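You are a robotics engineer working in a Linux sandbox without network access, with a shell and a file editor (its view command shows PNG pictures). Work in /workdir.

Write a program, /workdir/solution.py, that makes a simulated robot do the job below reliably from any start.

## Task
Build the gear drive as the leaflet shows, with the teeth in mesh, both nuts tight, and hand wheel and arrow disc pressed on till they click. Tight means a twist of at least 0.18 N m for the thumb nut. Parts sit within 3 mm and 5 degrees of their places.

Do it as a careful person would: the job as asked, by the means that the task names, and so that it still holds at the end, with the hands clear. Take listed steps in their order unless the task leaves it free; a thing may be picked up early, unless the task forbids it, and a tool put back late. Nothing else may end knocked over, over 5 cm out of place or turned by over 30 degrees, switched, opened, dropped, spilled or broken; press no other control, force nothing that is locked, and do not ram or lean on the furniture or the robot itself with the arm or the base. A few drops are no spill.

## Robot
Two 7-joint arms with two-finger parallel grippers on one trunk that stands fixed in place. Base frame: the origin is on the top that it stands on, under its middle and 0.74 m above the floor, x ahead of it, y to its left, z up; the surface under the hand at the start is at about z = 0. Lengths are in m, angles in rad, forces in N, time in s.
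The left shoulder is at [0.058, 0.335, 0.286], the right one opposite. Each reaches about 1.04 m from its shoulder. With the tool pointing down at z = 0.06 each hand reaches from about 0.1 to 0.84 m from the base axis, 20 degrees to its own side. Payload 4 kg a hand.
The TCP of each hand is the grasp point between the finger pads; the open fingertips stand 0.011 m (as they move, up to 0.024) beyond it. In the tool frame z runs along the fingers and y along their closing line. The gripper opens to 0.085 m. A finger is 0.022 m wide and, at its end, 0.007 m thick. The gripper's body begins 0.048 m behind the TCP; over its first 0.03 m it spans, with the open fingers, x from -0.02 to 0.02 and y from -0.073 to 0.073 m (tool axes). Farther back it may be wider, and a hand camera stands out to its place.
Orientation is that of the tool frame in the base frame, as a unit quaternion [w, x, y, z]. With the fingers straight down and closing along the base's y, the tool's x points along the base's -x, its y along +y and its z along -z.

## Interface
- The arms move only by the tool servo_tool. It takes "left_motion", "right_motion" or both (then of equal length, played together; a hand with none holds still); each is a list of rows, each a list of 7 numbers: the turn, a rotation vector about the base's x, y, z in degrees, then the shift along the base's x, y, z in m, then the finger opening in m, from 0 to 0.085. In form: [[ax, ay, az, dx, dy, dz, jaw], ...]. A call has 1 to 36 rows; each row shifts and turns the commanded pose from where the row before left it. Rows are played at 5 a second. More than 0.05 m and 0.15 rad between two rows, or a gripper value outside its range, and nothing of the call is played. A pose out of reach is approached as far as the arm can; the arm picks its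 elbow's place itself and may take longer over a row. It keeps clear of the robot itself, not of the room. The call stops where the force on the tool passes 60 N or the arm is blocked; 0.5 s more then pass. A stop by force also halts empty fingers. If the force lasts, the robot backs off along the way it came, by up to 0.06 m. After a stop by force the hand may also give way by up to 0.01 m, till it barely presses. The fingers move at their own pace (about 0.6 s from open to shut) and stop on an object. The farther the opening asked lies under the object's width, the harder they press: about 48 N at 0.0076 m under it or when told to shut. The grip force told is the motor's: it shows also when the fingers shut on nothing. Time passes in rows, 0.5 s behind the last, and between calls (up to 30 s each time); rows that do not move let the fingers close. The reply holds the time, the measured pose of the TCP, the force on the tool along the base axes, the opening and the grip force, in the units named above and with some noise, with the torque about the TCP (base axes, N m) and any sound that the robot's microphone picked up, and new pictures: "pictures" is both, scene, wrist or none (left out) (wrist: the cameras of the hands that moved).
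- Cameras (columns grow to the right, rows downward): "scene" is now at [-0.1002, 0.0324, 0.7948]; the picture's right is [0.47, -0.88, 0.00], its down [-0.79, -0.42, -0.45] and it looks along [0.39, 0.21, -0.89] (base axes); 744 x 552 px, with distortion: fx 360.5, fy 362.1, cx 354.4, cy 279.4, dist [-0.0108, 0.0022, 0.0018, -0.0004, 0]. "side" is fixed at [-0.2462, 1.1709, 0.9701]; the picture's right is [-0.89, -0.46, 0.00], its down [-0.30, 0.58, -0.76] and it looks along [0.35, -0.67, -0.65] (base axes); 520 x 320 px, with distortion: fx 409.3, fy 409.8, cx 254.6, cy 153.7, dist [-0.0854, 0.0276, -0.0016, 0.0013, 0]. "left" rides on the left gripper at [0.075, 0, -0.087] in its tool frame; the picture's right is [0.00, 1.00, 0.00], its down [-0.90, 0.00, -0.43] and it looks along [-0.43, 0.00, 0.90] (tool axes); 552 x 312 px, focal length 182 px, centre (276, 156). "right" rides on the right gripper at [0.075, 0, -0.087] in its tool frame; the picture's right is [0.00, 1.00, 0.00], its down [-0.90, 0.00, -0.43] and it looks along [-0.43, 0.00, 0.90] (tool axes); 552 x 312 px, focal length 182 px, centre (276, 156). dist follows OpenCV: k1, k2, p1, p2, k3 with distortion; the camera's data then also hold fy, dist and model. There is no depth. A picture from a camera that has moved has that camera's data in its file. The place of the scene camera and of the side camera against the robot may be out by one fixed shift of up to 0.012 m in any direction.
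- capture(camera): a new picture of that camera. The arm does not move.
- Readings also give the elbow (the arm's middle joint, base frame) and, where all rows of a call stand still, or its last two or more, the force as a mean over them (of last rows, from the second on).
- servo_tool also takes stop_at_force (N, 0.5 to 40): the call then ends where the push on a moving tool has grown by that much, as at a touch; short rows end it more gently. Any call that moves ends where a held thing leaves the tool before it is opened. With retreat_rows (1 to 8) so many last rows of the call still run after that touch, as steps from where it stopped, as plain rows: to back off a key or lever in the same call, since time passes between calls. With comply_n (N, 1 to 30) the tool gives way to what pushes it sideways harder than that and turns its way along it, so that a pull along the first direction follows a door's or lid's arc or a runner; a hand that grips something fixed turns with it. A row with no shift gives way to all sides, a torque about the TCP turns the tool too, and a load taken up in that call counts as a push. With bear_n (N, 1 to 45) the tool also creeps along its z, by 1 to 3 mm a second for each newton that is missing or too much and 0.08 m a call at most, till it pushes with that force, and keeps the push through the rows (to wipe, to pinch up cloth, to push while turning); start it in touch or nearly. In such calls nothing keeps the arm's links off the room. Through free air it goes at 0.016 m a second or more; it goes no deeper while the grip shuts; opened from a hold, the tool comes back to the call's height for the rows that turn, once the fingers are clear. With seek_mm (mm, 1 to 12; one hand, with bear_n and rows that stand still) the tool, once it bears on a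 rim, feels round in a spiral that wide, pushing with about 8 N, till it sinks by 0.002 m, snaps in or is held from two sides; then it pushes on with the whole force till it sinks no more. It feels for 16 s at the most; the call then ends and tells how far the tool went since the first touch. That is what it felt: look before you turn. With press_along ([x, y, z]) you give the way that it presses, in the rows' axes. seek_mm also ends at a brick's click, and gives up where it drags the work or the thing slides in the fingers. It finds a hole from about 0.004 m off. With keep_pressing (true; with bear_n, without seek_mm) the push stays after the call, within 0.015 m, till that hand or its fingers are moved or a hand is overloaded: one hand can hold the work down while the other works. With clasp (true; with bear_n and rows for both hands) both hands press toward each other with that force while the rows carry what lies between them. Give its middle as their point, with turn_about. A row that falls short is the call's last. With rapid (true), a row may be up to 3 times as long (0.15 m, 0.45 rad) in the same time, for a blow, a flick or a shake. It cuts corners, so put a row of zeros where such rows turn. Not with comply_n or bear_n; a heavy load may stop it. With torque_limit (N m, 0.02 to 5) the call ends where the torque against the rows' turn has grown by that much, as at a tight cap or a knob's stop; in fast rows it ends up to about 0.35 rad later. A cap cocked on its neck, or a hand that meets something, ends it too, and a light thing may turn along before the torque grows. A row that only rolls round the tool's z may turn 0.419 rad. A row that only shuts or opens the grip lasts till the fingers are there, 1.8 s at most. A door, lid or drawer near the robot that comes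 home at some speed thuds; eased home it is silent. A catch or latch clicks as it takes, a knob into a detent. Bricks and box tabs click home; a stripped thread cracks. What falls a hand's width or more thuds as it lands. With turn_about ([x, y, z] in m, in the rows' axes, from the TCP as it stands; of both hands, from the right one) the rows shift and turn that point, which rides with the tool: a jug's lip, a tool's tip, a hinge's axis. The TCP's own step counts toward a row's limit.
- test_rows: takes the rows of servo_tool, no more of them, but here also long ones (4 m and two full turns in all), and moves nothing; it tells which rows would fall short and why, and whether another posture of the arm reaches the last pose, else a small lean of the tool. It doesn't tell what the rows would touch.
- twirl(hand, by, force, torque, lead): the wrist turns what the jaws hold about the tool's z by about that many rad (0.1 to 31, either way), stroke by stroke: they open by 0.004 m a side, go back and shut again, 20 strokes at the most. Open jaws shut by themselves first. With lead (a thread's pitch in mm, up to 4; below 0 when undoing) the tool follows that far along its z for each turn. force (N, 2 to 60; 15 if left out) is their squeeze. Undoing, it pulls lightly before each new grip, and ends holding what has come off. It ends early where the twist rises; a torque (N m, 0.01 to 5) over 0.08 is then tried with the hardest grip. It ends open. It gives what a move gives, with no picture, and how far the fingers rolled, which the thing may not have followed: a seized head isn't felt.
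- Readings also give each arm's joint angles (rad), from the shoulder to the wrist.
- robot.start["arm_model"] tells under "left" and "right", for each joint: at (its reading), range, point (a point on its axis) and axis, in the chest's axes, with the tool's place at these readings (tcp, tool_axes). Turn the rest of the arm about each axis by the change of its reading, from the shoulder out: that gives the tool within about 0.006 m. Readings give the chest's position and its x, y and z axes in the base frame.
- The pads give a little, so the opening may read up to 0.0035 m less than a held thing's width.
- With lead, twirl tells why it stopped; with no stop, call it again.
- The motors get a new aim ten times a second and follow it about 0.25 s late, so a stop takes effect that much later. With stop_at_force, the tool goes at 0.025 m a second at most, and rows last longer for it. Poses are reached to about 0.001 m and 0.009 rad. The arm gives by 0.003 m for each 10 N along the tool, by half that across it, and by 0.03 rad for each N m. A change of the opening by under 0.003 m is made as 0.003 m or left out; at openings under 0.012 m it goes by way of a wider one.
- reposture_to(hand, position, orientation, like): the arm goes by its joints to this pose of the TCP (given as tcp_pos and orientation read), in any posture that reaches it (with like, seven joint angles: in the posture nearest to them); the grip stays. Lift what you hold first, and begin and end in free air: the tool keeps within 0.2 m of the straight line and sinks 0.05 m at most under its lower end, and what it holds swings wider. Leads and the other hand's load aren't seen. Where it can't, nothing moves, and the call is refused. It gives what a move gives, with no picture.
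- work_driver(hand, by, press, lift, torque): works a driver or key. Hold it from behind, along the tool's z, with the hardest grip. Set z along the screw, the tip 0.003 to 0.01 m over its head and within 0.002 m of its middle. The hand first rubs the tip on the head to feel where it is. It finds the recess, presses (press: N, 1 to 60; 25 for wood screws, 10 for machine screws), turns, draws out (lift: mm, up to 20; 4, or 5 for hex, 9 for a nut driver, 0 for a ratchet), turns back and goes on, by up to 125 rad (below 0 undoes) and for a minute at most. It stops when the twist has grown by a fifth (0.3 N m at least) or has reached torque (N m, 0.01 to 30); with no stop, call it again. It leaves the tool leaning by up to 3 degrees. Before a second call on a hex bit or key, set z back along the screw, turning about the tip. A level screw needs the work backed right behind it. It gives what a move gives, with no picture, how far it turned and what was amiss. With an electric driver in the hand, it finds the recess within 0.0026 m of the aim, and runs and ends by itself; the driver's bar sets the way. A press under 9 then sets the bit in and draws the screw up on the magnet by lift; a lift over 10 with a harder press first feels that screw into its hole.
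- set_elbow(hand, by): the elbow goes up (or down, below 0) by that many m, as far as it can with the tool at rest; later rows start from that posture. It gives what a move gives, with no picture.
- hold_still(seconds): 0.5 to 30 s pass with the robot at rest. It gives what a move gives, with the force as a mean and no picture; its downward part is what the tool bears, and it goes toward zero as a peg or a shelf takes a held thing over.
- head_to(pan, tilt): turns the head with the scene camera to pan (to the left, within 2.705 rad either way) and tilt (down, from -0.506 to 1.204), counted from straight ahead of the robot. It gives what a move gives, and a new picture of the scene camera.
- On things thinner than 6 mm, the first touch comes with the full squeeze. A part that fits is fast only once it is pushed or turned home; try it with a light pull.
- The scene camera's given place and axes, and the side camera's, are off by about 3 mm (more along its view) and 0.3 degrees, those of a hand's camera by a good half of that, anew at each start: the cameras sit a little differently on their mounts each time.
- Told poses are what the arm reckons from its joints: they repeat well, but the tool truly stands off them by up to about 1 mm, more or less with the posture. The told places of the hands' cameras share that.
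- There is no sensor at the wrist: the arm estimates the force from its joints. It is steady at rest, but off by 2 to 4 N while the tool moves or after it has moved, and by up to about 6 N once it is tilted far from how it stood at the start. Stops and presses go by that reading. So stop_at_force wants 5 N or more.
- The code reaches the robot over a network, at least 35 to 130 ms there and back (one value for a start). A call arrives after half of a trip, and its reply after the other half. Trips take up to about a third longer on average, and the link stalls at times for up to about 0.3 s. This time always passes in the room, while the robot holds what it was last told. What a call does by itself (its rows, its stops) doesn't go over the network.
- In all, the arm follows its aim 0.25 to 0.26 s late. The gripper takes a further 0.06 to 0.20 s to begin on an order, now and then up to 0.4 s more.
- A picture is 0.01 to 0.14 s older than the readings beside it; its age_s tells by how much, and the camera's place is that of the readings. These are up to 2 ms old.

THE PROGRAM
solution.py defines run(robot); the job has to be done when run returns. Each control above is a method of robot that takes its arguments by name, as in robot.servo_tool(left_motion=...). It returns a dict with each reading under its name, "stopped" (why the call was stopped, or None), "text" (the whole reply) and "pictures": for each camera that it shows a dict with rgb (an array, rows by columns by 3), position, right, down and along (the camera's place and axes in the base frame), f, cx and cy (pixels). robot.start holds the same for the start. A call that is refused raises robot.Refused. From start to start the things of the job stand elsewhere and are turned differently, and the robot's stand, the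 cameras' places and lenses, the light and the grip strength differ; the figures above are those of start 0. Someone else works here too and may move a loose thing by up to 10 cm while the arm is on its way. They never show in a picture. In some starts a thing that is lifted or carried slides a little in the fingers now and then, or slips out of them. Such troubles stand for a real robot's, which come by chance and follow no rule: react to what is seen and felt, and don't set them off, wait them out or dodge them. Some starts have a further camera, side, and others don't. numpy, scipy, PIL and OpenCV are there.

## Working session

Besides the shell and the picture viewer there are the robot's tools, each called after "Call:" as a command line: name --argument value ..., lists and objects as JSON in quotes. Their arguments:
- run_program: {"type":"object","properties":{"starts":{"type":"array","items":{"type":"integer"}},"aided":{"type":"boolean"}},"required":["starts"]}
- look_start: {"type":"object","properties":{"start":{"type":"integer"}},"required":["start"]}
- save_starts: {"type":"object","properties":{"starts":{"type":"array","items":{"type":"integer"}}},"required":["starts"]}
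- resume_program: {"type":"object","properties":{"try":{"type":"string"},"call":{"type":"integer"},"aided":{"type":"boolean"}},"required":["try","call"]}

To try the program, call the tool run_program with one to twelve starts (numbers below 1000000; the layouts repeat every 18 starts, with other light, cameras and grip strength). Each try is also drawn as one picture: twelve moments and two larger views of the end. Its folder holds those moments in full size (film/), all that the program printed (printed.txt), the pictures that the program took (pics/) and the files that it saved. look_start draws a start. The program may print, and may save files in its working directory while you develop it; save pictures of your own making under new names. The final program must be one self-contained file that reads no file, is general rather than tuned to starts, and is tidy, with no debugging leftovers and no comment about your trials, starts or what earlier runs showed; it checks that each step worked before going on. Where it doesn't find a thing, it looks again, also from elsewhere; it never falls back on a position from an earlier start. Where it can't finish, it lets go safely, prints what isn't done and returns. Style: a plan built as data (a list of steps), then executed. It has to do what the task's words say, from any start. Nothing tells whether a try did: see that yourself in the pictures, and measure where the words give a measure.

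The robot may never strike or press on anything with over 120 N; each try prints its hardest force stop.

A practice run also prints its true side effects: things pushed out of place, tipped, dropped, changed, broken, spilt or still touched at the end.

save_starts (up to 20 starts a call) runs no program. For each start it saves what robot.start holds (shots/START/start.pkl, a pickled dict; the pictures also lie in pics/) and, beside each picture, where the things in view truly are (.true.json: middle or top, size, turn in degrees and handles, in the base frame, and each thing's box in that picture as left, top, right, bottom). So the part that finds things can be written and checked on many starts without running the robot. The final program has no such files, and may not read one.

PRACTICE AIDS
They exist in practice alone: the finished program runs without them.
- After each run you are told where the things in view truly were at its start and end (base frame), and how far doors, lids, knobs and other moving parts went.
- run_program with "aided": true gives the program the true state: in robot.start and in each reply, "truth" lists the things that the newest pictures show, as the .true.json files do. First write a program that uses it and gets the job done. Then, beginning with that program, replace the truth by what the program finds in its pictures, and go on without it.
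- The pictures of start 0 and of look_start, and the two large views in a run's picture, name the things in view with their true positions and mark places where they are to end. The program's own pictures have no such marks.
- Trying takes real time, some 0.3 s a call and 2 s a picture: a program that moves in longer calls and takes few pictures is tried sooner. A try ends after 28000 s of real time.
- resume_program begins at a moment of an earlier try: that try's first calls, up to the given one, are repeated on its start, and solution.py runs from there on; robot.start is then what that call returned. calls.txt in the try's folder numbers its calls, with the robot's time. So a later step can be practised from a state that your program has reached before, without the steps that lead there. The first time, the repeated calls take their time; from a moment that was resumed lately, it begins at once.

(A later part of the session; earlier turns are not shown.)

Call:
run_program --starts '[0,3,6,9]' --aided true

```text
start 0: the program ran to its end; ended at 497 s after 648 calls; force stops 0; side effects: none; picture: runs/010_start0/film.png
truly, at the start (base frame, m): gear drive bed middle [0.303, 0.323, 0.031], turned -154.0 degrees; red pinion middle [0.415, 0.58, 0.03], turned -90.0 degrees; yellow double gear middle [0.33, 0.5, 0.015], turned -90.0 degrees; green double gear middle [0.325, 0.582, 0.015], turned -90.0 degrees; blue gear middle [0.415, 0.502, 0.02], turned -90.0 degrees; short spacer middle [0.154, 0.49, 0.005], turned 146.0 degrees; short spacer middle [0.138, 0.541, 0.005], turned 74.0 degrees; tall spacer middle [0.22, 0.602, 0.015], turned 107.0 degrees; bridge bar middle [0.345, -0.046, 0.016], turned 0.0 degrees; thumb nut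 middle [0.125, -0.029, 0.008], turned -85.0 degrees; thumb nut middle [0.116, 0.079, 0.008], turned -99.0 degrees; orange hand wheel middle [0.453, 0.075, 0.02], turned -157.0 degrees; black arrow disc middle [0.35, 0.022, 0.011], turned 0.0 degrees; fittings tray middle [0.345, 0.01, 0.007], turned -90.0 degrees; gear tray middle [0.33, 0.54, 0.006], turned -90.0 degrees; teal t-shirt middle [0.292, 0.838, 0.044], its own corners (two of the hem, then the upper outer ends) [[0.198, 0.83, 0.003], [0.302, 0.856, 0.002], [0.211, 0.709, 0.012], [0.223, 0.897, 0.001]], the middle of its top edge [0.402, 0.806, 0.005], 12% lying open
truly, at the end (base frame, m): gear drive bed middle [0.303, 0.323, 0.031], turned -154.0 degrees; red pinion middle [0.357, 0.349, 0.037], turned -76.0 degrees; yellow double gear middle [0.321, 0.332, 0.022], turned -110.0 degrees; green double gear middle [0.285, 0.314, 0.032], turned -108.0 degrees; blue gear middle [0.249, 0.297, 0.047], turned -94.0 degrees; short spacer middle [0.321, 0.332, 0.036], turned 136.0 degrees; short spacer middle [0.285, 0.314, 0.017], turned -27.0 degrees; tall spacer middle [0.249, 0.296, 0.022], turned -166.0 degrees; bridge bar middle [0.303, 0.323, 0.046], turned 26.0 degrees; thumb nut middle [0.402, 0.371, 0.056], turned -95.0 degrees; thumb nut middle [0.204, 0.275, 0.062], turned 88.0 degrees; orange hand wheel middle [0.453, 0.075, 0.02], turned -157.0 degrees; black arrow disc middle [0.35, 0.022, 0.011], turned 0.0 degrees; gear tray middle [0.33, 0.539, 0.006], turned -90.0 degrees; teal t-shirt middle [0.292, 0.838, 0.044], its own corners (two of the hem, then the upper outer ends) [[0.198, 0.83, 0.003], [0.302, 0.856, 0.002], [0.211, 0.709, 0.012], [0.223, 0.897, 0.001]], the middle of its top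 edge [0.402, 0.806, 0.005], 12% lying open
 arm; short by 0.004 m and 0.07 rad; another posture of the arm reaches the last pose)
[  473 c637 p66]    no route right [ 0.2  0.3  0.1  0.5 -0.1] [0.2 0.3 0.1 4.  0. ]
[  473 c638 p66]    test_rows: [ 0.2  0.3  0.1 -2.5 -0. ] right hand would fall short: row 18, 19, 20, 21, 22 (row 18: the arm would meet the other arm; short by 0.003 m and 0.07 rad; another posture of the arm reaches the last pose)
[  473 c639 p66]    test_rows: [ 0.2  0.3  0.1 -2.5 -0. ] right hand would fall short: row 2, 19, 20, 21, 22, 23, 24 (row 2: the arm would meet the other arm; short by 0.03 m and 0.0 rad; another posture of the arm reaches the last pose)
[  473 c640 p66]    test_rows: [ 0.2  0.3  0.1 -2.5 -0. ] right hand would fall short: row 2, 3, 4, 21, 22, 23, 24, 25, 26 (row 2: the arm would meet the other arm; short by 0.036 m and 0.0 rad; another posture of the arm reaches the last pose)
[  473 c641 p66]    test_rows: [ 0.2  0.3  0.1 -2.5 -0. ] right hand would fall short: row 20, 21, 22 (row 20: the arm would meet the other arm; short by 0.005 m and 0.087 rad; another posture of the arm reaches the last pose)
[  473 c641 p66]    no route right [ 0.2  0.3  0.1  0.5 -0.1] [0.2 0.3 0.1 3.8 0. ]
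[  473 c642 p66]    test_rows: [ 0.2  0.3  0.1 -2.7 -0. ] right hand would fall short: row 20, 21, 22, 23, 24 (row 20: the arm would meet the other arm; short by 0.006 m and 0.14 rad; another posture of the arm reaches the last pose)
[  473 c643 p66]    test_rows: [ 0.2  0.3  0.1 -2.7 -0. ] right hand would fall short: row 2, 21, 22, 23, 24, 25, 26 (row 2: the arm would meet the other arm; short by 0.03 m and 0.0 rad; another posture of the arm reaches the last pose)
[  473 c644 p66]    test_rows: [ 0.2  0.3  0.1 -2.7 -0. ] right hand would fall short: row 2, 3, 4, 23, 24, 25, 26, 27, 28 (row 2: the arm would meet the other arm; short by 0.036 m and 0.0 rad; another posture of the arm reaches the last pose)
[  473 c645 p66]    test_rows: [ 0.2  0.3  0.1 -2.7 -0. ] right hand would fall short: row 22, 23, 24 (row 22: the arm would meet the other arm; short by 0.007 m and 0.14 rad; another posture of the arm reaches the last pose)
[  473 c645 p66]    no route right [ 0.2  0.3  0.1  0.5 -0.1] [0.2 0.3 0.1 3.6 0. ]
tighten the thumb nut at +110 mm: the right arm cannot get there
Not done: tighten the thumb nut at +110 mm; mount the hand wheel at -60 mm; press the hand wheel at -60 mm; mount the arrow disc at +60 mm; press the arrow disc at +60 mm
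[  497 c648 p66] real 936 s, cpu 51 s

start 3: the program ran to its end; ended at 939 s after 751 calls; force stops 0; side effects: none; picture: runs/010_start3/film.png
truly, at the start (base frame, m): gear drive bed middle [0.247, 0.044, 0.031], turned -171.0 degrees; red pinion middle [0.415, 0.28, 0.03], turned -90.0 degrees; yellow double gear middle [0.33, 0.2, 0.015], turned -90.0 degrees; green double gear middle [0.325, 0.282, 0.015], turned -90.0 degrees; blue gear middle [0.415, 0.202, 0.02], turned -90.0 degrees; short spacer middle [0.158, 0.168, 0.005], turned 147.0 degrees; short spacer middle [0.235, 0.211, 0.01], turned 39.0 degrees; tall spacer middle [0.127, 0.238, 0.01], turned -151.0 degrees; bridge bar middle [0.345, -0.346, 0.016], turned 0.0 degrees; thumb nut middle [0.09, -0.208, 0.008], turned 119.0 degrees; thumb nut middle [0.194, -0.204, 0.01], turned 78.0 degrees; orange hand wheel middle [0.417, -0.275, 0.02], turned 69.0 degrees; black arrow disc middle [0.32, -0.221, 0.011], turned -113.0 degrees; fittings tray middle [0.345, -0.29, 0.007], turned -90.0 degrees; gear tray middle [0.33, 0.24, 0.006], turned -90.0 degrees; gear drive leaflet middle [0.59, 0.046, 0.133], turned -91.0 degrees
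truly, at the end (base frame, m): gear drive bed middle [0.247, 0.042, 0.031], turned -171.0 degrees; red pinion middle [0.306, 0.052, 0.037], turned -81.0 degrees; yellow double gear middle [0.267, 0.046, 0.022], turned -28.0 degrees; green double gear middle [0.227, 0.039, 0.032], turned -149.0 degrees; blue gear middle [0.188, 0.033, 0.047], turned -41.0 degrees; short spacer middle [0.227, 0.039, 0.017], turned 66.0 degrees; short spacer middle [0.267, 0.045, 0.036], turned 47.0 degrees; tall spacer middle [0.188, 0.033, 0.022], turned 128.0 degrees; bridge bar middle [0.247, 0.042, 0.046], turned 9.0 degrees; thumb nut middle [0.356, 0.059, 0.056], turned 159.0 degrees; thumb nut middle [0.138, 0.026, 0.056], turned 155.0 degrees; orange hand wheel middle [0.306, 0.052, 0.067], turned -170.0 degrees; black arrow disc middle [0.188, 0.033, 0.058], turned -172.0 degrees; teal t-shirt middle [0.292, 0.538, 0.044], its own corners (two of the hem, then the upper outer ends) [[0.198, 0.53, 0.003], [0.302, 0.556, 0.002], [0.211, 0.409, 0.012], [0.223, 0.597, 0.001]], the middle of its top edge [0.402, 0.506, 0.005], 12% lying open
truth [ 0.1 -0.5 -0.4] spin -0.6 lean 1/0 foot 0.067
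[  892 c711 p87]    bed check [0.  0.7] -0.32 share 0.54
[  895 c713 p87]    lowered gap 7.0 [-2.3 -0.5]
[  896 c714 p87]    lowered gap 7.0 [-2.1 -0.5]
[  897 c716 p88]    grip check [ 0.  0. -0.] 1.7 w 0.0475 share 0.59
[  897 c716 p88]    vs truth [-0.5  0.3 -0.4] spin -0.1 lean 1/0 foot 0.067
[  897 c716 p88]    bed check [-0.   0.7] -0.18 share 0.56
[  900 c718 p88]    lowered gap -0.8 [1.2 0.5]
[  902 c721 p89]    inspect [ 0.   0.  -3.3] 4.1 share 0.57
[  902 c721 p89]    vs truth [ 0.7  0.6 -3. ] spin 3.0 lean 0/0 foot 0.053
[  902 c721 p89] == press the hand wheel at -60 mm
[  904 c723 p89]    at right [306.7  52.6  96. ] [9. 0.] cost 0.02
[  906 c724 p89]    heard snap
[  906 c724 p89]    pressed 25 0.1 [-0.1, -0.9, 0.8] snap
[  907 c726 p90]    inspect [-0.   0.  -2.6] 4.4 share 0.54
[  907 c726 p90]    vs truth [ 0.7  0.6 -2.6] spin 3.3 lean 0/0 foot 0.052
[  907 c726 p90] == mount the arrow disc at +60 mm
[  907 c726 p90]    hits [(0.68, 326, -218)]
[  911 c728 p90]    at right [ 391.3 -240.6  140.1] [342.   0.] cost 0.20
[  911 c729 p91]    near [(0.86, 320, -219), (0.87, 320, -220)] True
[  911 c729 p91]    resting level 0.005 flat 0.57 free 0.65 lean 5.9 [-0.9 -0.8 -1.9]
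[  915 c731 p91]    at right [ 319.8 -220.9   64.1] [-96.7   0. ] cost 0.59
[  915 c732 p92]    again [-0.5  0.3] share 0.58
[  915 c732 p92]    resting level 0.005 flat 0.54 free 0.63 lean 2.8 [ 0.3 -0.4 -1.6]
[  915 c732 p92]    vs truth [0.1 0.3 0. ] spin -1.4 lean 0/0 foot 0.005
[  919 c735 p93]    grip [ 0.3  0.  23.5] [ 0.7 -0.4 23.5] w 0.0416 share 0.37
[  924 c738 p93]    at right [187.6  33.2  90.5] [-154.1   -0.1] cost 0.44
[  924 c739 p94]    grip check [-0.6  0.4 -0. ] 2.1 w 0.0416 share 0.36
[  924 c739 p94]    vs truth [ 0.3 -0.3  0.2] spin 1.1 lean 0/0 foot 0.067
[  924 c739 p94]    bed check [-0.3  0.5] -0.17 share 0.51
[  927 c741 p94]    lowered gap 0.1 [-0.1 -0. ]
[  929 c744 p95]    inspect [ 0.   0.  -0.9] -1.5 share 0.35
[  929 c744 p95]    vs truth [ 0.1 -0.1 -0.6] spin -1.4 lean 0/0 foot 0.053
[  929 c744 p95] == press the arrow disc at +60 mm
[  931 c746 p95]    at right [188.1  33.9  96.3] [-171.    0.] cost 0.04
[  933 c747 p95]    heard snap
[  933 c747 p95]    pressed 25 0.2 [0.4, -0.7, 0.2] snap
[  934 c749 p96]    inspect [ 0.   0.  -0.9] -0.6 share 0.38
[  934 c749 p96]    vs truth [ 0.1  0.9 -0.9] spin 0.3 lean 0/0 foot 0.052
The gear drive is built.
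[  939 c751 p96] real 1915 s, cpu 60 s

start 6: the program ran to its end; ended at 489 s after 513 calls; force stops 0; side effects: none; picture: runs/010_start6/film.png
truly, at the start (base frame, m): gear drive bed middle [0.365, 0.247, 0.031], turned 18.0 degrees; red pinion middle [0.633, 0.4, 0.03], turned -135.0 degrees; yellow double gear middle [0.516, 0.403, 0.015], turned -135.0 degrees; green double gear middle [0.571, 0.465, 0.015], turned -135.0 degrees; blue gear middle [0.578, 0.344, 0.02], turned -135.0 degrees; short spacer middle [0.425, 0.552, 0.005], turned -176.0 degrees; short spacer middle [0.368, 0.53, 0.005], turned 176.0 degrees; tall spacer middle [0.46, 0.501, 0.015], turned -163.0 degrees; bridge bar middle [0.138, 0.007, 0.016], turned -45.0 degrees; thumb nut middle [0.092, 0.256, 0.008], turned -35.0 degrees; thumb nut middle [0.14, 0.179, 0.013], turned 23.0 degrees; orange hand wheel middle [0.263, -0.007, 0.02], turned 50.0 degrees; black arrow disc middle [0.203, 0.051, 0.011], turned 9.0 degrees; gear drive leaflet middle [0.548, 0.047, 0.133], turned -136.0 degrees; fittings tray middle [0.178, 0.046, 0.007], turned -135.0 degrees; gear tray middle [0.544, 0.431, 0.006], turned -135.0 degrees
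truly, at the end (base frame, m): gear drive bed middle [0.365, 0.247, 0.031], turned 18.0 degrees; red pinion middle [0.308, 0.229, 0.037], turned -132.0 degrees; yellow double gear middle [0.346, 0.241, 0.022], turned -126.0 degrees; green double gear middle [0.383, 0.254, 0.032], turned -146.0 degrees; blue gear middle [0.422, 0.266, 0.047], turned 152.0 degrees; short spacer middle [0.346, 0.241, 0.036], turned -176.0 degrees; short spacer middle [0.384, 0.253, 0.017], turned 86.0 degrees; tall spacer middle [0.422, 0.266, 0.022], turned -162.0 degrees; bridge bar middle [0.364, 0.247, 0.046], turned 18.0 degrees; thumb nut middle [0.26, 0.213, 0.056], turned 14.0 degrees; thumb nut middle [0.14, 0.179, 0.013], turned 23.0 degrees; orange hand wheel middle [0.263, -0.007, 0.02], turned 50.0 degrees; black arrow disc middle [0.203, 0.051, 0.011], turned 9.0 degrees
.1 -2.2 -0.4] [-0.  -0.4  0.1  1.3  0.3]
[  450 c504 p64]    test_rows: [-0.  -0.4  0.1  0.6  0.3] right hand would fall short: row 3, 4, 5, 6, 8, 27, 28, 29, 30, 31, 32, 33, 34 (row 3: joint 1, 3 at its end (1 is at the shoulder); short by 0.029 m and 0.087 rad; another posture of the arm reaches the last pose)
[  450 c505 p64]    test_rows: [-0.  -0.4  0.1  0.6  0.3] right hand would fall short: row 3, 4, 5 (row 3: joint 1, 3 at its end (1 is at the shoulder); short by 0.031 m and 0.087 rad; another posture of the arm reaches the last pose)
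[  450 c506 p64]    test_rows: [-0.  -0.4  0.1  0.6  0.3] right hand would fall short: row 3 (row 3: joint 1, 3 at its end (1 is at the shoulder); short by 0.018 m and 0.052 rad; another posture of the arm reaches the last pose)
[  450 c507 p64]    test_rows: [-0.  -0.4  0.1  0.6  0.3] right hand would fall short: row 3 (row 3: joint 1, 3 at its end (1 is at the shoulder); short by 0.018 m and 0.07 rad; another posture of the arm reaches the last pose)
[  450 c507 p64]    no route right [ 0.8 -0.3  0.1 -2.2 -0.4] [-0.  -0.4  0.1  0.6  0.3]
[  450 c508 p64]    test_rows: [-0.  -0.4  0.1  0.9  0.3] right hand would fall short: row 3, 4, 5, 6, 7, 8, 10, 25, 26, 27, 28, 29, 30 (row 3: joint 1, 3 at its end (1 is at the shoulder); short by 0.033 m and 0.122 rad; another posture of the arm reaches the last pose)
[  450 c509 p64]    test_rows: [-0.  -0.4  0.1  0.9  0.3] right hand would fall short: row 3, 4, 5, 6, 28, 32, 33 (row 3: joint 1, 3 at its end (1 is at the shoulder); short by 0.029 m and 0.087 rad; another posture of the arm reaches the last pose)
[  450 c510 p64]    test_rows: [-0.  -0.4  0.1  0.9  0.3] right hand would fall short: row 3, 4, 5, 6, 26, 27, 28, 29, 30, 31 (row 3: joint 1, 3 at its end (1 is at the shoulder); short by 0.028 m and 0.105 rad; another posture of the arm reaches the last pose)
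[  450 c511 p64]    test_rows: [-0.  -0.4  0.1  0.9  0.3] right hand would fall short: row 3 (row 3: joint 1, 3 at its end (1 is at the shoulder); short by 0.031 m and 0.07 rad; another posture of the arm reaches the last pose)
[  450 c511 p64]    no route right [ 0.8 -0.3  0.1 -2.2 -0.4] [-0.  -0.4  0.1  0.9  0.3]
mount the thumb nut at +110 mm: the right arm cannot get there
Not done: mount the thumb nut at +110 mm; tighten the thumb nut at +110 mm; mount the hand wheel at -60 mm; press the hand wheel at -60 mm; mount the arrow disc at +60 mm; press the arrow disc at +60 mm
[  489 c513 p64] real 873 s, cpu 67 s

start 9: the program ran to its end; ended at 571 s after 332 calls; force stops 0; side effects: none; picture: runs/010_start9/film.png
truly, at the start (base frame, m): gear drive bed middle [0.196, 0.069, 0.031], turned 171.0 degrees; red pinion middle [0.365, 0.33, 0.03], turned -90.0 degrees; yellow double gear middle [0.28, 0.25, 0.015], turned -90.0 degrees; green double gear middle [0.275, 0.332, 0.015], turned -90.0 degrees; blue gear middle [0.365, 0.252, 0.02], turned -90.0 degrees; short spacer middle [0.18, 0.262, 0.01], turned -73.0 degrees; short spacer middle [0.01, 0.252, 0.005], turned -113.0 degrees; tall spacer middle [0.112, 0.213, 0.01], turned -132.0 degrees; bridge bar middle [0.295, -0.296, 0.016], turned 0.0 degrees; thumb nut middle [0.045, -0.18, 0.008], turned 156.0 degrees; thumb nut middle [0.176, -0.253, 0.013], turned -70.0 degrees; orange hand wheel middle [0.385, -0.219, 0.02], turned 31.0 degrees; black arrow disc middle [0.283, -0.205, 0.011], turned -90.0 degrees; gear drive leaflet middle [0.553, 0.029, 0.133], turned -89.0 degrees; teal t-shirt middle [0.242, 0.588, 0.044], its own corners (two of the hem, then the upper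 outer ends) [[0.148, 0.58, 0.003], [0.252, 0.606, 0.002], [0.161, 0.459, 0.012], [0.173, 0.647, 0.001]], the middle of its top edge [0.352, 0.556, 0.005], 12% lying open; fittings tray middle [0.295, -0.24, 0.007], turned -90.0 degrees
truly, at the end (base frame, m): gear drive bed middle [0.196, 0.069, 0.031], turned 171.0 degrees; red pinion middle [0.255, 0.06, 0.037], turned -165.0 degrees; yellow double gear middle [0.216, 0.067, 0.022], turned -23.0 degrees; green double gear middle [0.176, 0.073, 0.032], turned -163.0 degrees; blue gear middle [0.137, 0.079, 0.047], turned -61.0 degrees; short spacer middle [0.216, 0.067, 0.036], turned -65.0 degrees; short spacer middle [0.177, 0.073, 0.017], turned -119.0 degrees; bridge bar middle [0.276, -0.05, 0.003], turned 0.0 degrees; thumb nut middle [0.045, -0.18, 0.008], turned 156.0 degrees; thumb nut middle [0.176, -0.253, 0.013], turned -70.0 degrees; orange hand wheel middle [0.385, -0.219, 0.02], turned 31.0 degrees; black arrow disc middle [0.283, -0.205, 0.011], turned -90.0 degrees; teal t-shirt middle [0.242, 0.588, 0.044], its own corners (two of the hem, then the upper outer ends) [[0.148, 0.58, 0.003], [0.252, 0.606, 0.002], [0.161, 0.459, 0.012], [0.173, 0.647, 0.001]], the middle of its top edge [0.352, 0.556, 0.005], 12% lying open
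8  150.5] [180.   0.] cost 0.13
[  527 c322 p88]    near [] False
mount the bridge bar at +0 mm: the right arm cannot get there
[  527 c322 p88] == mount the bridge bar at +0 mm
[  527 c322 p88]    hits [(0.92, 272, -51), (0.91, 276, -42), (0.89, 276, -54), (0.83, 268, -40), (0.66, 464, -60)]
[  562 c326 p88]    at left [341.1 811.5 150.3] [90.  0.] cost 0.54
[  562 c327 p89]    near [] False
[  567 c329 p89]    at left [-176.5  612.5  146.3] [180.   0.] cost 0.97
[  567 c330 p90]    near [] False
mount the bridge bar at +0 mm: the right arm cannot get there
[  571 c332 p90] == mount the bridge bar at +0 mm
[  571 c332 p90]    hits [(0.92, 272, -51), (0.91, 276, -42), (0.89, 276, -54), (0.83, 268, -40), (0.66, 464, -60)]
mount the bridge bar at +0 mm: the right arm cannot get there
[  571 c332 p90] == mount the bridge bar at +0 mm
[  571 c332 p90]    hits [(0.92, 272, -51), (0.91, 276, -42), (0.89, 276, -54), (0.83, 268, -40), (0.66, 464, -60)]
mount the bridge bar at +0 mm: the right arm cannot get there
[  571 c332 p90] == mount the bridge bar at +0 mm
[  571 c332 p90]    hits [(0.92, 272, -51), (0.91, 276, -42), (0.89, 276, -54), (0.83, 268, -40), (0.66, 464, -60)]
mount the bridge bar at +0 mm: the right arm cannot get there
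[  571 c332 p90] == mount the bridge bar at +0 mm
[  571 c332 p90]    hits [(0.92, 272, -51), (0.91, 276, -42), (0.89, 276, -54), (0.83, 268, -40), (0.66, 464, -60)]
mount the bridge bar at +0 mm: the right arm cannot get there
[  571 c332 p90] == mount the bridge bar at +0 mm
[  571 c332 p90]    hits [(0.92, 272, -51), (0.91, 276, -42), (0.89, 276, -54), (0.83, 268, -40), (0.66, 464, -60)]
mount the bridge bar at +0 mm: the right arm cannot get there
[  571 c332 p90] == mount the bridge bar at +0 mm
[  571 c332 p90]    hits [(0.92, 272, -51), (0.91, 276, -42), (0.89, 276, -54), (0.83, 268, -40), (0.66, 464, -60)]
mount the bridge bar at +0 mm: the right arm cannot get there
[  571 c332 p90] == mount the bridge bar at +0 mm
[  571 c332 p90]    hits [(0.92, 272, -51), (0.91, 276, -42), (0.89, 276, -54), (0.83, 268, -40), (0.66, 464, -60)]
mount the bridge bar at +0 mm: the right arm cannot get there
Not done: mount the bridge bar at +0 mm; mount the thumb nut at -110 mm; tighten the thumb nut at -110 mm; mount the thumb nut at +110 mm; tighten the thumb nut at +110 mm; mount the hand wheel at -60 mm; press the hand wheel at -60 mm; mount the arrow disc at +60 mm; press the arrow disc at +60 mm
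[  571 c332 p90] real 907 s, cpu 272 s
```

```bash
cd /workdir; cat > dev/sm.sh <<'E'
#!/bin/bash
# brief log
grep -v -E "vs truth|resting|again|bed check|grip |test_rows|hits" runs/$1*/printed.txt | cut -c1-${2:-150} | awk '{k=$0; sub(/^\[[^]]*\] */,"",k); split(k,a," "); key=a[1] a[2]; if(a[1]=="stroke") key="stroke"; if(key==last && (a[1]=="no"||a[1]=="stroke")) {n++} else {if(n) print "      ... x" n; n=0; print}; last=key}'
E
chmod +x dev/sm.sh; dev/sm.sh 010_start0 | head -130
```

```text
[    0 c0 p0] == mount the short spacer at +20 mm
[   28 c9 p3]    at left [291.9 353.6 133.5] [116.   0.] cost 0.34
[   28 c10 p4]    bed [302.5 319.5   4.6] -153.74783038360465 0.4938824004792986 [np.float32(-0.012155034), np.float32(1.2802215)]
[   31 c12 p4]    at left [356.4 346.5 120. ] [115.8   0. ] cost 0.00
[   34 c15 p5]    at left [240.9 309.8 147.7] [115.8  20. ] cost 0.93
[   40 c18 p6]    at left [271.8 268.4 128.6] [313.8   0. ] cost 1.65
[   42 c21 p7]    at left [356.3 345.5 120. ] [295.8   0. ] cost 0.05
[   42 c22 p8]    calibrated left [-2.3  0.4  5.1] [ 0.  -0.1  0.1] share 0.51
[   44 c24 p8]    at left [196.6 500.1 140. ] [324.   0.] cost 0.21
[   44 c25 p9]    near [(0.84, 138, 540), (0.84, 138, 540), (0.84, 137, 540), (0.86, 137, 540), (0.88, 154, 490)] True
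[   47 c27 p9]    at left [131.2 550.4  61.6] [306.  15.] cost 0.55
[   56 c34 p11]    at left [287.8 315.   85.3] [-153.6   14.6] cost 0.26
[   61 c37 p12]    lowered gap -0.1 [-0.2 -0.3]
[   63 c40 p13]    inspect [-0.   0.  -1.3] -0.0 share 0.62
[   63 c40 p13] == mount the tall spacer at +60 mm
[   68 c42 p13]    at left [157.6 582.5 140. ] [198.   0.] cost 0.15
[   68 c43 p14]    near [(0.95, 220, 602), (0.93, 220, 601), (0.94, 217, 603), (0.92, 217, 601)] True
[   71 c45 p14]    at left [230.3 594.6  74.1] [144.  15.] cost 0.98
[   79 c52 p16]    at left [251.8 297.6  86.5] [206.3  14.8] cost 0.17
[   83 c55 p17]    lowered gap 0.2 [-0.4 -0.3]
[   86 c58 p18]    inspect [ 0.  -0.  -0.8] 0.0 share 0.69
[   86 c58 p18] == mount the red pinion at -60 mm
[   91 c60 p18]    at left [355.6 566.2 140. ] [198.   0.] cost 0.16
[   91 c61 p19]    near [(0.89, 415, 580)] True
[   93 c63 p19]    at left [415.5 579.6  81.3] [192.1   0. ] cost 0.02
[  101 c70 p21]    at left [357.6 349.2  82.6] [206.3  -0.1] cost 0.04
[  104 c73 p22]    lowered gap 0.1 [-0.2 -0.1]
[  107 c76 p23]    inspect [-0.   0.  -1.3] -0.2 share 0.43
[  107 c76 p23] == mount the yellow double gear at -20 mm
[  111 c78 p23]    at left [269.5 483.7 140. ] [198.   0.] cost 0.15
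[  111 c79 p24]    near [(0.98, 331, 498), (0.98, 329, 498)] True
[  113 c81 p24]    at left [330.7 499.9  61.4] [233.9   0. ] cost 0.16
[  121 c88 p26]    at left [322.2 332.   79.1] [-146.4   -0.3] cost 0.18
[  125 c91 p27]    lowered gap 0.2 [-0.3 -0.4]
[  128 c94 p28]    inspect [-0.   0.  -1.3] 0.1 share 0.65
[  128 c94 p28] == mount the short spacer at -20 mm
[  134 c96 p28]    at left [117.6 541.6 140. ] [126.   0.] cost 0.36
[  134 c97 p29]    near [(0.84, 155, 489), (0.84, 155, 489), (0.84, 154, 488), (0.84, 154, 489)] True
[  138 c99 p29]    at left [164.4 496.6  61.6] [216.  15.] cost 0.74
[  146 c106 p31]    at left [324.3 333.2  85.8] [-153.9   14.8] cost 0.33
[  149 c109 p32]    lowered gap 0.1 [-0.3  0.2]
[  151 c112 p33]    inspect [-0.   0.   0.1] -0.0 share 0.59
[  151 c112 p33] == mount the green double gear at +20 mm
[  155 c114 p33]    at left [267.3 560.1 140. ] [198.   0.] cost 0.15
[  155 c115 p34]    near [(0.98, 325, 581), (0.98, 325, 581)] True
[  158 c117 p34]    at left [331.9 590.2  62.4] [233.9  15. ] cost 0.67
[  166 c124 p36]    at left [287.2 315.   81.4] [216.4  14.9] cost 0.22
[  170 c127 p37]    lowered gap 0.1 [-0.  0.]
[  173 c130 p38]    inspect [-0.   0.   0.2] -0.1 share 0.57
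[  173 c130 p38] == mount the blue gear at +60 mm
[  177 c132 p38]    at left [369.7 459.5 140. ] [216.   0.] cost 0.13
[  177 c133 p39]    near [(0.98, 415, 500), (0.98, 415, 502)] True
[  179 c135 p39]    at left [432.7 513.7  59.6] [216.  30.] cost 1.27
[  187 c142 p41]    at left [253.2 298.8  76.2] [-145.2   30. ] cost 0.15
[  190 c145 p42]    lowered gap 0.1 [-0.1 -0.4]
[  193 c148 p43]    inspect [-0.  -0.  -0.6] 0.1 share 0.63
[  193 c148 p43] == mount the bridge bar at +0 mm
[  211 c152 p43]    at right [317.2 293.6 133.8] [-63.8   0. ] cost 0.47
[  211 c153 p44]    bed [304.5 324.9   3. ] -153.90781937629393 0.33929581929968605 [np.float32(-0.7680461), np.float32(1.4908454)]
[  214 c155 p44]    at right [366.5 284.1 132.8] [277.6   0. ] cost 1.88
[  216 c158 p45]    at right [250. 298. 120.] [-64.4   0. ] cost 0.05
[  222 c161 p46]    at right [251.3 299.  120. ] [115.6   0. ] cost 0.47
[  224 c164 p47]    at right [351.3 368.1 147.9] [115.6  20. ] cost 0.93
[  224 c165 p48]    calibrated right [-1.2  0.1  3.6] [ 0. -0. -0.] share 0.42
[  227 c167 p48]    at right [348.8  22.5 150.8] [90.  0.] cost 0.20
[  227 c168 p49]    near [(0.89, 344, -48)] True
[  237 c171 p49]    at right [345.4 -46.7  71.3] [0. 0.] cost 0.24
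[  245 c178 p51]    at right [304.5 322.8  90.7] [26.   0.2] cost 0.07
[  248 c181 p52]    lowered gap -0.4 [-0.3 -0.3]
[  251 c184 p53]    inspect [-0.  -0.   0.8] -0.0 share 0.70
[  251 c184 p53] == mount the thumb nut at -110 mm
[  268 c189 p53]    at left [106.4 -95.  140. ] [252.   0.] cost 0.15
[  268 c190 p54]    near [(0.88, 125, -29), (0.89, 125, -28), (0.88, 124, -29), (0.89, 124, -28), (0.0, 41, -11)] True
[  272 c192 p54]    at left [136.4 -25.5  63.7] [198.  15.] cost 0.64
[  280 c199 p56]    at left [405.1 372.7  97. ] [-153.6   14.8] cost 0.03
[  283 c202 p57]    lowered gap 0.3 [-0.1  0. ]
[  285 c205 p58]    inspect [ 0.  -0.  -0.8] 0.0 share 0.46
[  285 c205 p58] == tighten the thumb nut at -110 mm
[  290 c207 p58]    at left [402.3 371.6 111.8] [342.   0.] cost -29.49
[  300 c212 p59]    stroke 0 312 w 0.0255 twist 0.08 [-4.2, 2.4, 0.1] None
[  328 c230 p59]    twists [0, 0, -0.02, 0.06, 0.08, 0.13, -0.05, -0.05, 0.07, 0.17, 0.11, -0.03, 0.0, 0.0] released -0.04
[  328 c230 p59]    stroke 1 312 w 0.0365 twist -0.04 [-0.6, 0.3, 0.2] False
      ... x3
[  387 c260 p59]    twists [0, 0, -0.08, 0.07, 0.16, 0.13, -0.08, 0.06, -0.02, -0.01, -0.17, -0.11, 0.03, -0.07] released 0.21
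[  387 c260 p59]    stroke 5 312 w 0.0365 twist 0.21 [-0.4, -0.1, 0.6] False
      ... x1
[  423 c282 p59]    twists [0, 0, 0.01, 0.23, 0.23, 0.24, 0.45, 0.32, 0.14, 0.14, 0.17, 0.23, 0.17, 0.25] released 0.18
[  423 c282 p59]    stroke 7 312 w 0.0365 twist 0.18 [-0.8, 0.3, -0.6] False
[  436 c291 p59]    twists [0, 0, 0.63, 0.42, 0.5] released 0.03
[  436 c291 p59]    stroke 8 312 w 0.0365 twist 0.03 [0.4, -1.0, 0.3] True
[  437 c293 p60]    inspect [ 0.  0. -1.] 0.0 share 0.49
[  437 c293 p60] == mount the thumb nut at +110 mm
[  437 c297 p60]    no route left [ 0.4  0.4  0.1 -0.7  0. ] [0.2 0.6 0.3 4.3 0. ]
[  449 c301 p60]    at right [ 98.7 143.5 140.3] [108.   0.] cost 0.15
[  449 c302 p61]    near [(0.88, 116, 78), (0.89, 116, 78), (0.88, 116, 78), (0.88, 115, 79)] True
[  453 c304 p61]    at right [116.3  78.5  62.8] [180.   0.] cost 0.19
[  455 c307 p62]    at right [111.   77.1  61.6] [198.4  -5.6] cost 0.34
[  460 c316 p64]    no route right [ 0.1  0.1  0.1 -2.8 -0.1] [ 0.2  0.3  0.1 -2.5 -0.1]
[  467 c318 p64]    at right [207.1 275.1  94.8] [26.1 -5.9] cost 0.45
[  469 c321 p65]    lowered gap 4.4 [ 0.2 -0.3]
[  471 c322 p65]    lowered gap -0.5 [ 0.7 -0.6]
[  473 c325 p66]    inspect [-0.  -0.  -2.4] 0.0 share 0.58
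[  473 c325 p66] == tighten the thumb nut at +110 mm
[  473 c329 p66]    no route right [ 0.2  0.3  0.1  0.5 -0.1] [0.2 0.3 0.1 5.  0. ]
      ... x7
tighten the thumb nut at +110 mm: the right arm cannot get there
[  473 c357 p66] == tighten the thumb nut at +110 mm
[  473 c361 p66]    no route right [ 0.2  0.3  0.1  0.5 -0.1] [0.2 0.3 0.1 5.  0. ]
      ... x7
tighten the thumb nut at +110 mm: the right arm cannot get there
[  473 c389 p66] == tighten the thumb nut at +110 mm
[  473 c393 p66]    no route right [ 0.2  0.3  0.1  0.5 -0.1] [0.2 0.3 0.1 5.  0. ]
      ... x7
tighten the thumb nut at +110 mm: the right arm cannot get there
[  473 c421 p66] == tighten the thumb nut at +110 mm
[  473 c425 p66]    no route right [ 0.2  0.3  0.1  0.5 -0.1] [0.2 0.3 0.1 5.  0. ]
      ... x7
tighten the thumb nut at +110 mm: the right arm cannot get there
[  473 c453 p66] == tighten the thumb nut at +110 mm
[  473 c457 p66]    no route right [ 0.2  0.3  0.1  0.5 -0.1] [0.2 0.3 0.1 5.  0. ]
      ... x7
tighten the thumb nut at +110 mm: the right arm cannot get there
[  473 c485 p66] == tighten the thumb nut at +110 mm
[  473 c489 p66]    no route right [ 0.2  0.3  0.1  0.5 -0.1] [0.2 0.3 0.1 5.  0. ]
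      ... x7
tighten the thumb nut at +110 mm: the right arm cannot get there
[  473 c517 p66] == tighten the thumb nut at +110 mm
[  473 c521 p66]    no route right [ 0.2  0.3  0.1  0.5 -0.1] [0.2 0.3 0.1 5.  0. ]
      ... x7
tighten the thumb nut at +110 mm: the right arm cannot get there
```

```bash
cd /workdir && dev/sm.sh 010_start3 | grep -v -E " at (left|right)|inspect|near" | head -100; echo; dev/sm.sh 010_start6 | grep -v -E "inspect" | sed -n '58,112p'
```

```text
[    0 c0 p0] == mount the short spacer at +20 mm
[   32 c12 p4]    bed [246.   41.4   1.3] -170.9689668445252 0.4484702924362858 [np.float32(-0.0010951385), np.float32(1.1423396)]
[   46 c24 p8]    calibrated right [-1.6  0.6  1.7] [-0.  -0.   0.1] share 0.46
[   64 c39 p12]    lowered gap 0.0 [-0.2 -0.3]
[   66 c42 p13] == mount the tall spacer at +60 mm
[   79 c52 p16]    !! time_s: 78.7
left_tcp_pos: [0.2047, 0.6382, 0.3122]
left_orientation: [0.003, 0.844, 0.536, -0.001]
left_force: [0.4, 1.1, -0.2]
left_wrist_torque: [-0.31, 0.03, 0.05]
left_width: 0.0853
left_finger_f
[   86 c57 p17]    lowered gap -0.0 [-0.6 -0.4]
[   89 c60 p18] == mount the red pinion at -60 mm
[  108 c75 p22]    lowered gap -0.0 [-0.5 -0.2]
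[  111 c78 p23] == mount the yellow double gear at -20 mm
[  131 c93 p27]    lowered gap -0.1 [-0.9 -0.6]
[  134 c96 p28] == mount the short spacer at -20 mm
[  151 c112 p32]    lowered gap -0.1 [-0.3 -0.4]
[  154 c115 p33] == mount the green double gear at +20 mm
mount the green double gear at +20 mm: the green double gear has slipped in the fingers
[  171 c128 p37] == mount the green double gear at +20 mm
[  195 c150 p42]    lowered gap -0.2 [-0.4 -0.3]
[  198 c153 p43] == mount the blue gear at +60 mm
[  217 c168 p47]    lowered gap -0.1 [-0.7 -0.4]
[  219 c171 p48] == mount the bridge bar at +0 mm
[  249 c186 p52]    lowered gap -0.1 [-0.1  0. ]
[  251 c189 p53] == mount the thumb nut at -110 mm
[  263 c194 p54]    bed [249.3  43.6  -1.1] -171.53272242815612 0.32999108848449565 [np.float32(-0.26695794), np.float32(1.4820958)]
[  276 c206 p58]    calibrated left [-1.5 -0.5 -1.2] [-0.  -0.  -0.1] share 0.63
[  279 c209 p59]    no route left [ 0.1 -0.1  0.1  1.6  0. ] [ 0.1 -0.2  0.1  1.9 -0.3]
      ... x1
[  294 c221 p62]    lowered gap 0.5 [-0.3 -0.1]
[  296 c224 p63] == tighten the thumb nut at -110 mm
[  310 c231 p64]    stroke 0 312 w 0.0259 twist 0.18 [-1.3, 1.7, 0.1] None
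      ... x3
[  376 c261 p64]    twists [0, 0, 0.1, 0.07, 0.21, 0.17, 0.14, 0.13, 0.13, 0.16, 0.04, -0.03, 0.02, 0.07] released 0.06
[  376 c261 p64]    stroke 4 312 w 0.0359 twist 0.06 [0.5, 0.4, -0.5] False
      ... x2
[  426 c283 p64]    twists [0, 0, 0.35, 0.47, 0.24, 0.43, 0.3, 0.44, 0.5, 0.55] released 0.1
[  426 c283 p64]    stroke 7 312 w 0.0365 twist 0.1 [0.7, 1.0, -0.6] True
[  428 c285 p65] == mount the thumb nut at +110 mm
[  449 c303 p70]    lowered gap 4.3 [0.8 0.4]
[  450 c304 p70]    lowered gap 4.1 [0.6 0.2]
[  454 c308 p71]    lowered gap 4.0 [ 2.3 -0.1]
[  455 c309 p71]    lowered gap 3.8 [2.1 0.2]
[  458 c313 p72]    lowered gap 4.9 [-1.9  0.3]
[  459 c314 p72]    lowered gap 4.9 [-1.7  0.4]
[  463 c318 p73]    lowered gap 4.8 [0.  0.9]
[  464 c319 p73]    lowered gap 4.8 [-0.1  0.9]
[  467 c323 p74]    lowered gap 3.3 [ 1.7 -0.8]
[  468 c324 p74]    lowered gap 3.9 [ 1.2 -0.5]
mount the thumb nut at +110 mm: the thumb nut does not go down
[  470 c325 p74] == mount the thumb nut at +110 mm
[  502 c349 p79]    lowered gap -0.3 [-0.6 -0. ]
[  504 c352 p80] == tighten the thumb nut at +110 mm
[  512 c359 p81]    stroke 0 78 w 0.0257 twist -0.13 [0.7, -0.1, 2.4] None
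      ... x3
[  549 c389 p81]    twists [0, 0, -0.22, -0.27, -0.05, -0.13, -0.28, -0.13, -0.38, -0.16, -0.26, -0.24, -0.16, -0.09] released -0.12
[  549 c389 p81]    stroke 4 78 w 0.0365 twist -0.12 [1.5, 0.1, 1.2] False
      ... x6
[  602 c431 p81]    twists [0, 0, -0.43, -0.37, 0.07, -0.17, -0.31, -0.09, -0.19, -0.19, -0.05, -0.21, -0.26, -0.2] released -0.22
[  602 c431 p81]    stroke 11 78 w 0.0365 twist -0.22 [-0.3, -0.7, -0.1] False
      ... x1
[  624 c453 p81]    twists [0, 0, -0.36, -0.12, -0.21, -0.1, -0.17, -0.16, -0.09, -0.02, -0.18, -0.09, 0.05, -0.06] released -0.08
[  624 c453 p81]    stroke 13 78 w 0.0356 twist -0.08 [0.2, -0.4, 0.5] False
[  639 c471 p81]    twists [0, 0, -0.35, -0.07, -0.18, -0.26, -0.28, -0.31, -0.12, -0.27, -0.43, -0.26, -0.13, -0.2] released -0.22
[  639 c471 p81]    stroke 14 78 w 0.0365 twist -0.22 [-0.1, -1.3, 0.6] False
[  655 c489 p81]    twists [0, 0, -0.16, -0.07, -0.08, -0.12, -0.17, -0.06, -0.24, -0.35, -0.17, -0.27, -0.12, -0.09] released -0.09
[  655 c489 p81]    stroke 15 78 w 0.0356 twist -0.09 [0.3, 0.0, 0.1] False
      ... x1
[  677 c511 p81]    twists [0, 0, -0.24, -0.12, -0.3, -0.12, 0.0, -0.12, -0.24, -0.13, -0.31, -0.15, -0.15, -0.12] released -0.17
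[  677 c511 p81]    stroke 17 78 w 0.0365 twist -0.17 [0.7, 0.7, -0.5] False
[  693 c529 p81]    twists [0, 0, -0.38, -0.04, -0.17, -0.13, -0.24, -0.28, -0.17, -0.18, -0.25, -0.4, -0.1, -0.2] released -0.24
[  693 c529 p81]    stroke 18 78 w 0.0356 twist -0.24 [1.2, -0.2, -0.8] False
      ... x3
[  730 c559 p81]    twists [0, 0, -0.3, -0.1, -0.06, -0.19, -0.24, -0.25, -0.19, -0.17, -0.21, -0.26, -0.18, -0.1] released -0.11
[  730 c559 p81]    stroke 22 78 w 0.0365 twist -0.11 [0.6, -0.3, -1.2] False
[  745 c577 p81]    twists [0, 0, -0.33, -0.21, -0.17, -0.24, -0.2, -0.14, -0.13, -0.18, -0.07, -0.09, -0.15, 0.07] released 0.04
[  745 c577 p81]    stroke 23 78 w 0.0356 twist 0.04 [0.8, -0.5, 0.3] False
      ... x1
[  769 c599 p81]    twists [0, 0, -0.05, -0.08, -0.21, -0.24, -0.23, -0.11, -0.3, -0.06, -0.08, -0.22, -0.02, -0.17] released -0.18
[  769 c599 p81]    stroke 25 78 w 0.0365 twist -0.18 [0.6, 0.0, 1.0] False
      ... x2
[  801 c625 p81]    twists [0, 0, -0.12, -0.25, -0.08, -0.24, -0.31, -0.13, -0.29, -0.25, -0.17, 0.01, -0.33, -0.18] released -0.18
[  801 c625 p81]    stroke 28 78 w 0.0365 twist -0.18 [-0.5, -0.8, 1.2] False
      ... x1
[  824 c647 p81]    twists [0, 0, -0.27, -0.15, -0.23, -0.19, -0.06, -0.22, -0.32, -0.47, -0.16, -0.03, -0.24, -0.24] released -0.26
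[  824 c647 p81]    stroke 30 78 w 0.0356 twist -0.26 [0.1, 0.0, -0.1] False
      ... x2
[  852 c673 p81]    twists [0, 0, -0.12, -0.07, 0.09, -0.07, 0.12, -0.2, 0.04, 0.08, 0.18, 0.05, -0.01, 0.01] released -0.21
[  852 c673 p81]    stroke 33 78 w 0.0365 twist -0.21 [0.6, 0.6, 0.4] False
[  868 c691 p81]    twists [0, 0, 0.13, 0.1, 0.29, 0.07, 0.13, 0.29, 0.14, 0.25, 0.04, 0.23, 0.09, 0.37] released -0.15
[  868 c691 p81]    stroke 34 78 w 0.0356 twist -0.15 [-0.4, 0.0, -0.1] True
[  870 c693 p82] == mount the hand wheel at -60 mm
[  890 c708 p86]    lowered gap 4.9 [ 0.3 -0.1]
[  891 c709 p86]    lowered gap 4.8 [ 0.2 -0.2]
[  895 c713 p87]    lowered gap 7.0 [-2.3 -0.5]
[  896 c714 p87]    lowered gap 7.0 [-2.1 -0.5]
[  900 c718 p88]    lowered gap -0.8 [1.2 0.5]

[  241 c171 p49]    bed [365.3 246.    0.6] 18.22810969203852 0.31298639485526997 [np.float32(1.4126177), np.float32(-0.25255153)]
[  244 c173 p49]    at right [308.9 227.2 120. ] [108.2   0. ] cost 0.00
[  246 c176 p50]    at right [422.9 264.8 120. ] [108.2   0. ] cost 0.00
[  252 c179 p51]    at right [421.6 264.7 120. ] [288.2   0. ] cost 0.47
[  255 c182 p52]    at right [307.6 227.1 120. ] [288.2   0. ] cost 0.00
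[  255 c183 p53]    calibrated right [0.2 0.  1.7] [-0.  0. -0.] share 0.55
[  257 c185 p53]    at right [119.6 182.3 120. ] [288. -25.] cost 1.93
[  257 c186 p54]    near [(0.95, 94, 256), (0.89, 93, 256), (0.99, 139, 179)] True
[  264 c188 p54]    at right [106.2 237.7  60.4] [126.  30.] cost 1.42
[  266 c191 p55]    at right [101.6 243.4  62.3] [125.2  21.9] cost 1.02
[  275 c198 p57]    at right [266.2 214.2  97.3] [198.8  30.5] cost 0.20
[  277 c201 p58]    lowered gap 5.4 [-1.   0.3]
[  278 c202 p58]    lowered gap -0.1 [0.3 0.2]
[  282 c205 p59] == tighten the thumb nut at -110 mm
[  288 c207 p59]    at right [260.1 212.6 111.8] [408.   0.] cost -35.21
[  298 c212 p60]    stroke 0 318 w 0.0256 twist -0.01 [-0.2, -4.3, -0.4] None
      ... x5
[  395 c250 p60]    twists [0, 0, -0.06, -0.02, 0.13, 0.15, 0.1, 0.14, 0.19, 0.19, 0.25, 0.12, 0.14, 0.13] released -0.12
[  395 c250 p60]    stroke 6 318 w 0.036 twist -0.12 [-0.3, -0.6, 0.2] False
[  416 c268 p60]    twists [0, 0, 0.26, 0.22, 0.21, 0.26, 0.32, 0.21, 0.2, 0.42, 0.41, 0.43, 0.38, 0.36] released -0.13
[  416 c268 p60]    stroke 7 318 w 0.0355 twist -0.13 [-0.8, -0.6, -1.3] True
[  417 c270 p61] == mount the thumb nut at +110 mm
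mount the thumb nut at +110 mm: the right arm was stopped on its way (stopped in row 20 (right hand): the arm was blocked (arm near the robot's body);
[  426 c272 p61] == mount the thumb nut at +110 mm
[  430 c274 p61]    at right [ -54.7 -368.1  139.1] [ 0. 20.] cost 2.87
[  430 c275 p62]    near [] False
[  430 c276 p62]    no route right [-0.1 -0.4  0.1 -0.   0.3] [ 0.2 -0.5  0.1  0.6  0. ]
[  438 c278 p62]    at right [ 101.2 -553.1  140.2] [198.   0.] cost 0.56
[  438 c279 p63]    near [] False
[  438 c283 p63]    no route right [ 0.1 -0.6  0.1 -2.8 -0. ] [ 0.9 -0.2  0.1  3.5 -0.4]
      ... x3
[  447 c297 p63]    at right [ 837.9 -264.5  120. ] [234. -25.] cost 19.79
[  447 c298 p64]    near [] False
[  447 c302 p64]    no route right [ 0.8 -0.3  0.1 -2.2 -0.4] [ 0.2 -0.6  0.3  2.   0. ]
      ... x2
mount the thumb nut at +110 mm: the right arm finds no way aside
[  447 c310 p64] == mount the thumb nut at +110 mm
[  450 c315 p64]    no route right [ 0.8 -0.3  0.1 -2.2 -0.4] [ 0.  -0.5  0.1  1.9  0.3]
      ... x6
mount the thumb nut at +110 mm: the right arm cannot get there
[  450 c336 p64] == mount the thumb nut at +110 mm
[  450 c340 p64]    no route right [ 0.8 -0.3  0.1 -2.2 -0.4] [ 0.  -0.5  0.1  1.9  0.3]
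      ... x6
mount the thumb nut at +110 mm: the right arm cannot get there
[  450 c361 p64] == mount the thumb nut at +110 mm
[  450 c365 p64]    no route right [ 0.8 -0.3  0.1 -2.2 -0.4] [ 0.  -0.5  0.1  1.9  0.3]
      ... x6
mount the thumb nut at +110 mm: the right arm cannot get there
[  450 c386 p64] == mount the thumb nut at +110 mm
[  450 c390 p64]    no route right [ 0.8 -0.3  0.1 -2.2 -0.4] [ 0.  -0.5  0.1  1.9  0.3]
      ... x6
mount the thumb nut at +110 mm: the right arm cannot get there
[  450 c411 p64] == mount the thumb nut at +110 mm
[  450 c415 p64]    no route right [ 0.8 -0.3  0.1 -2.2 -0.4] [ 0.  -0.5  0.1  1.9  0.3]
      ... x6
```

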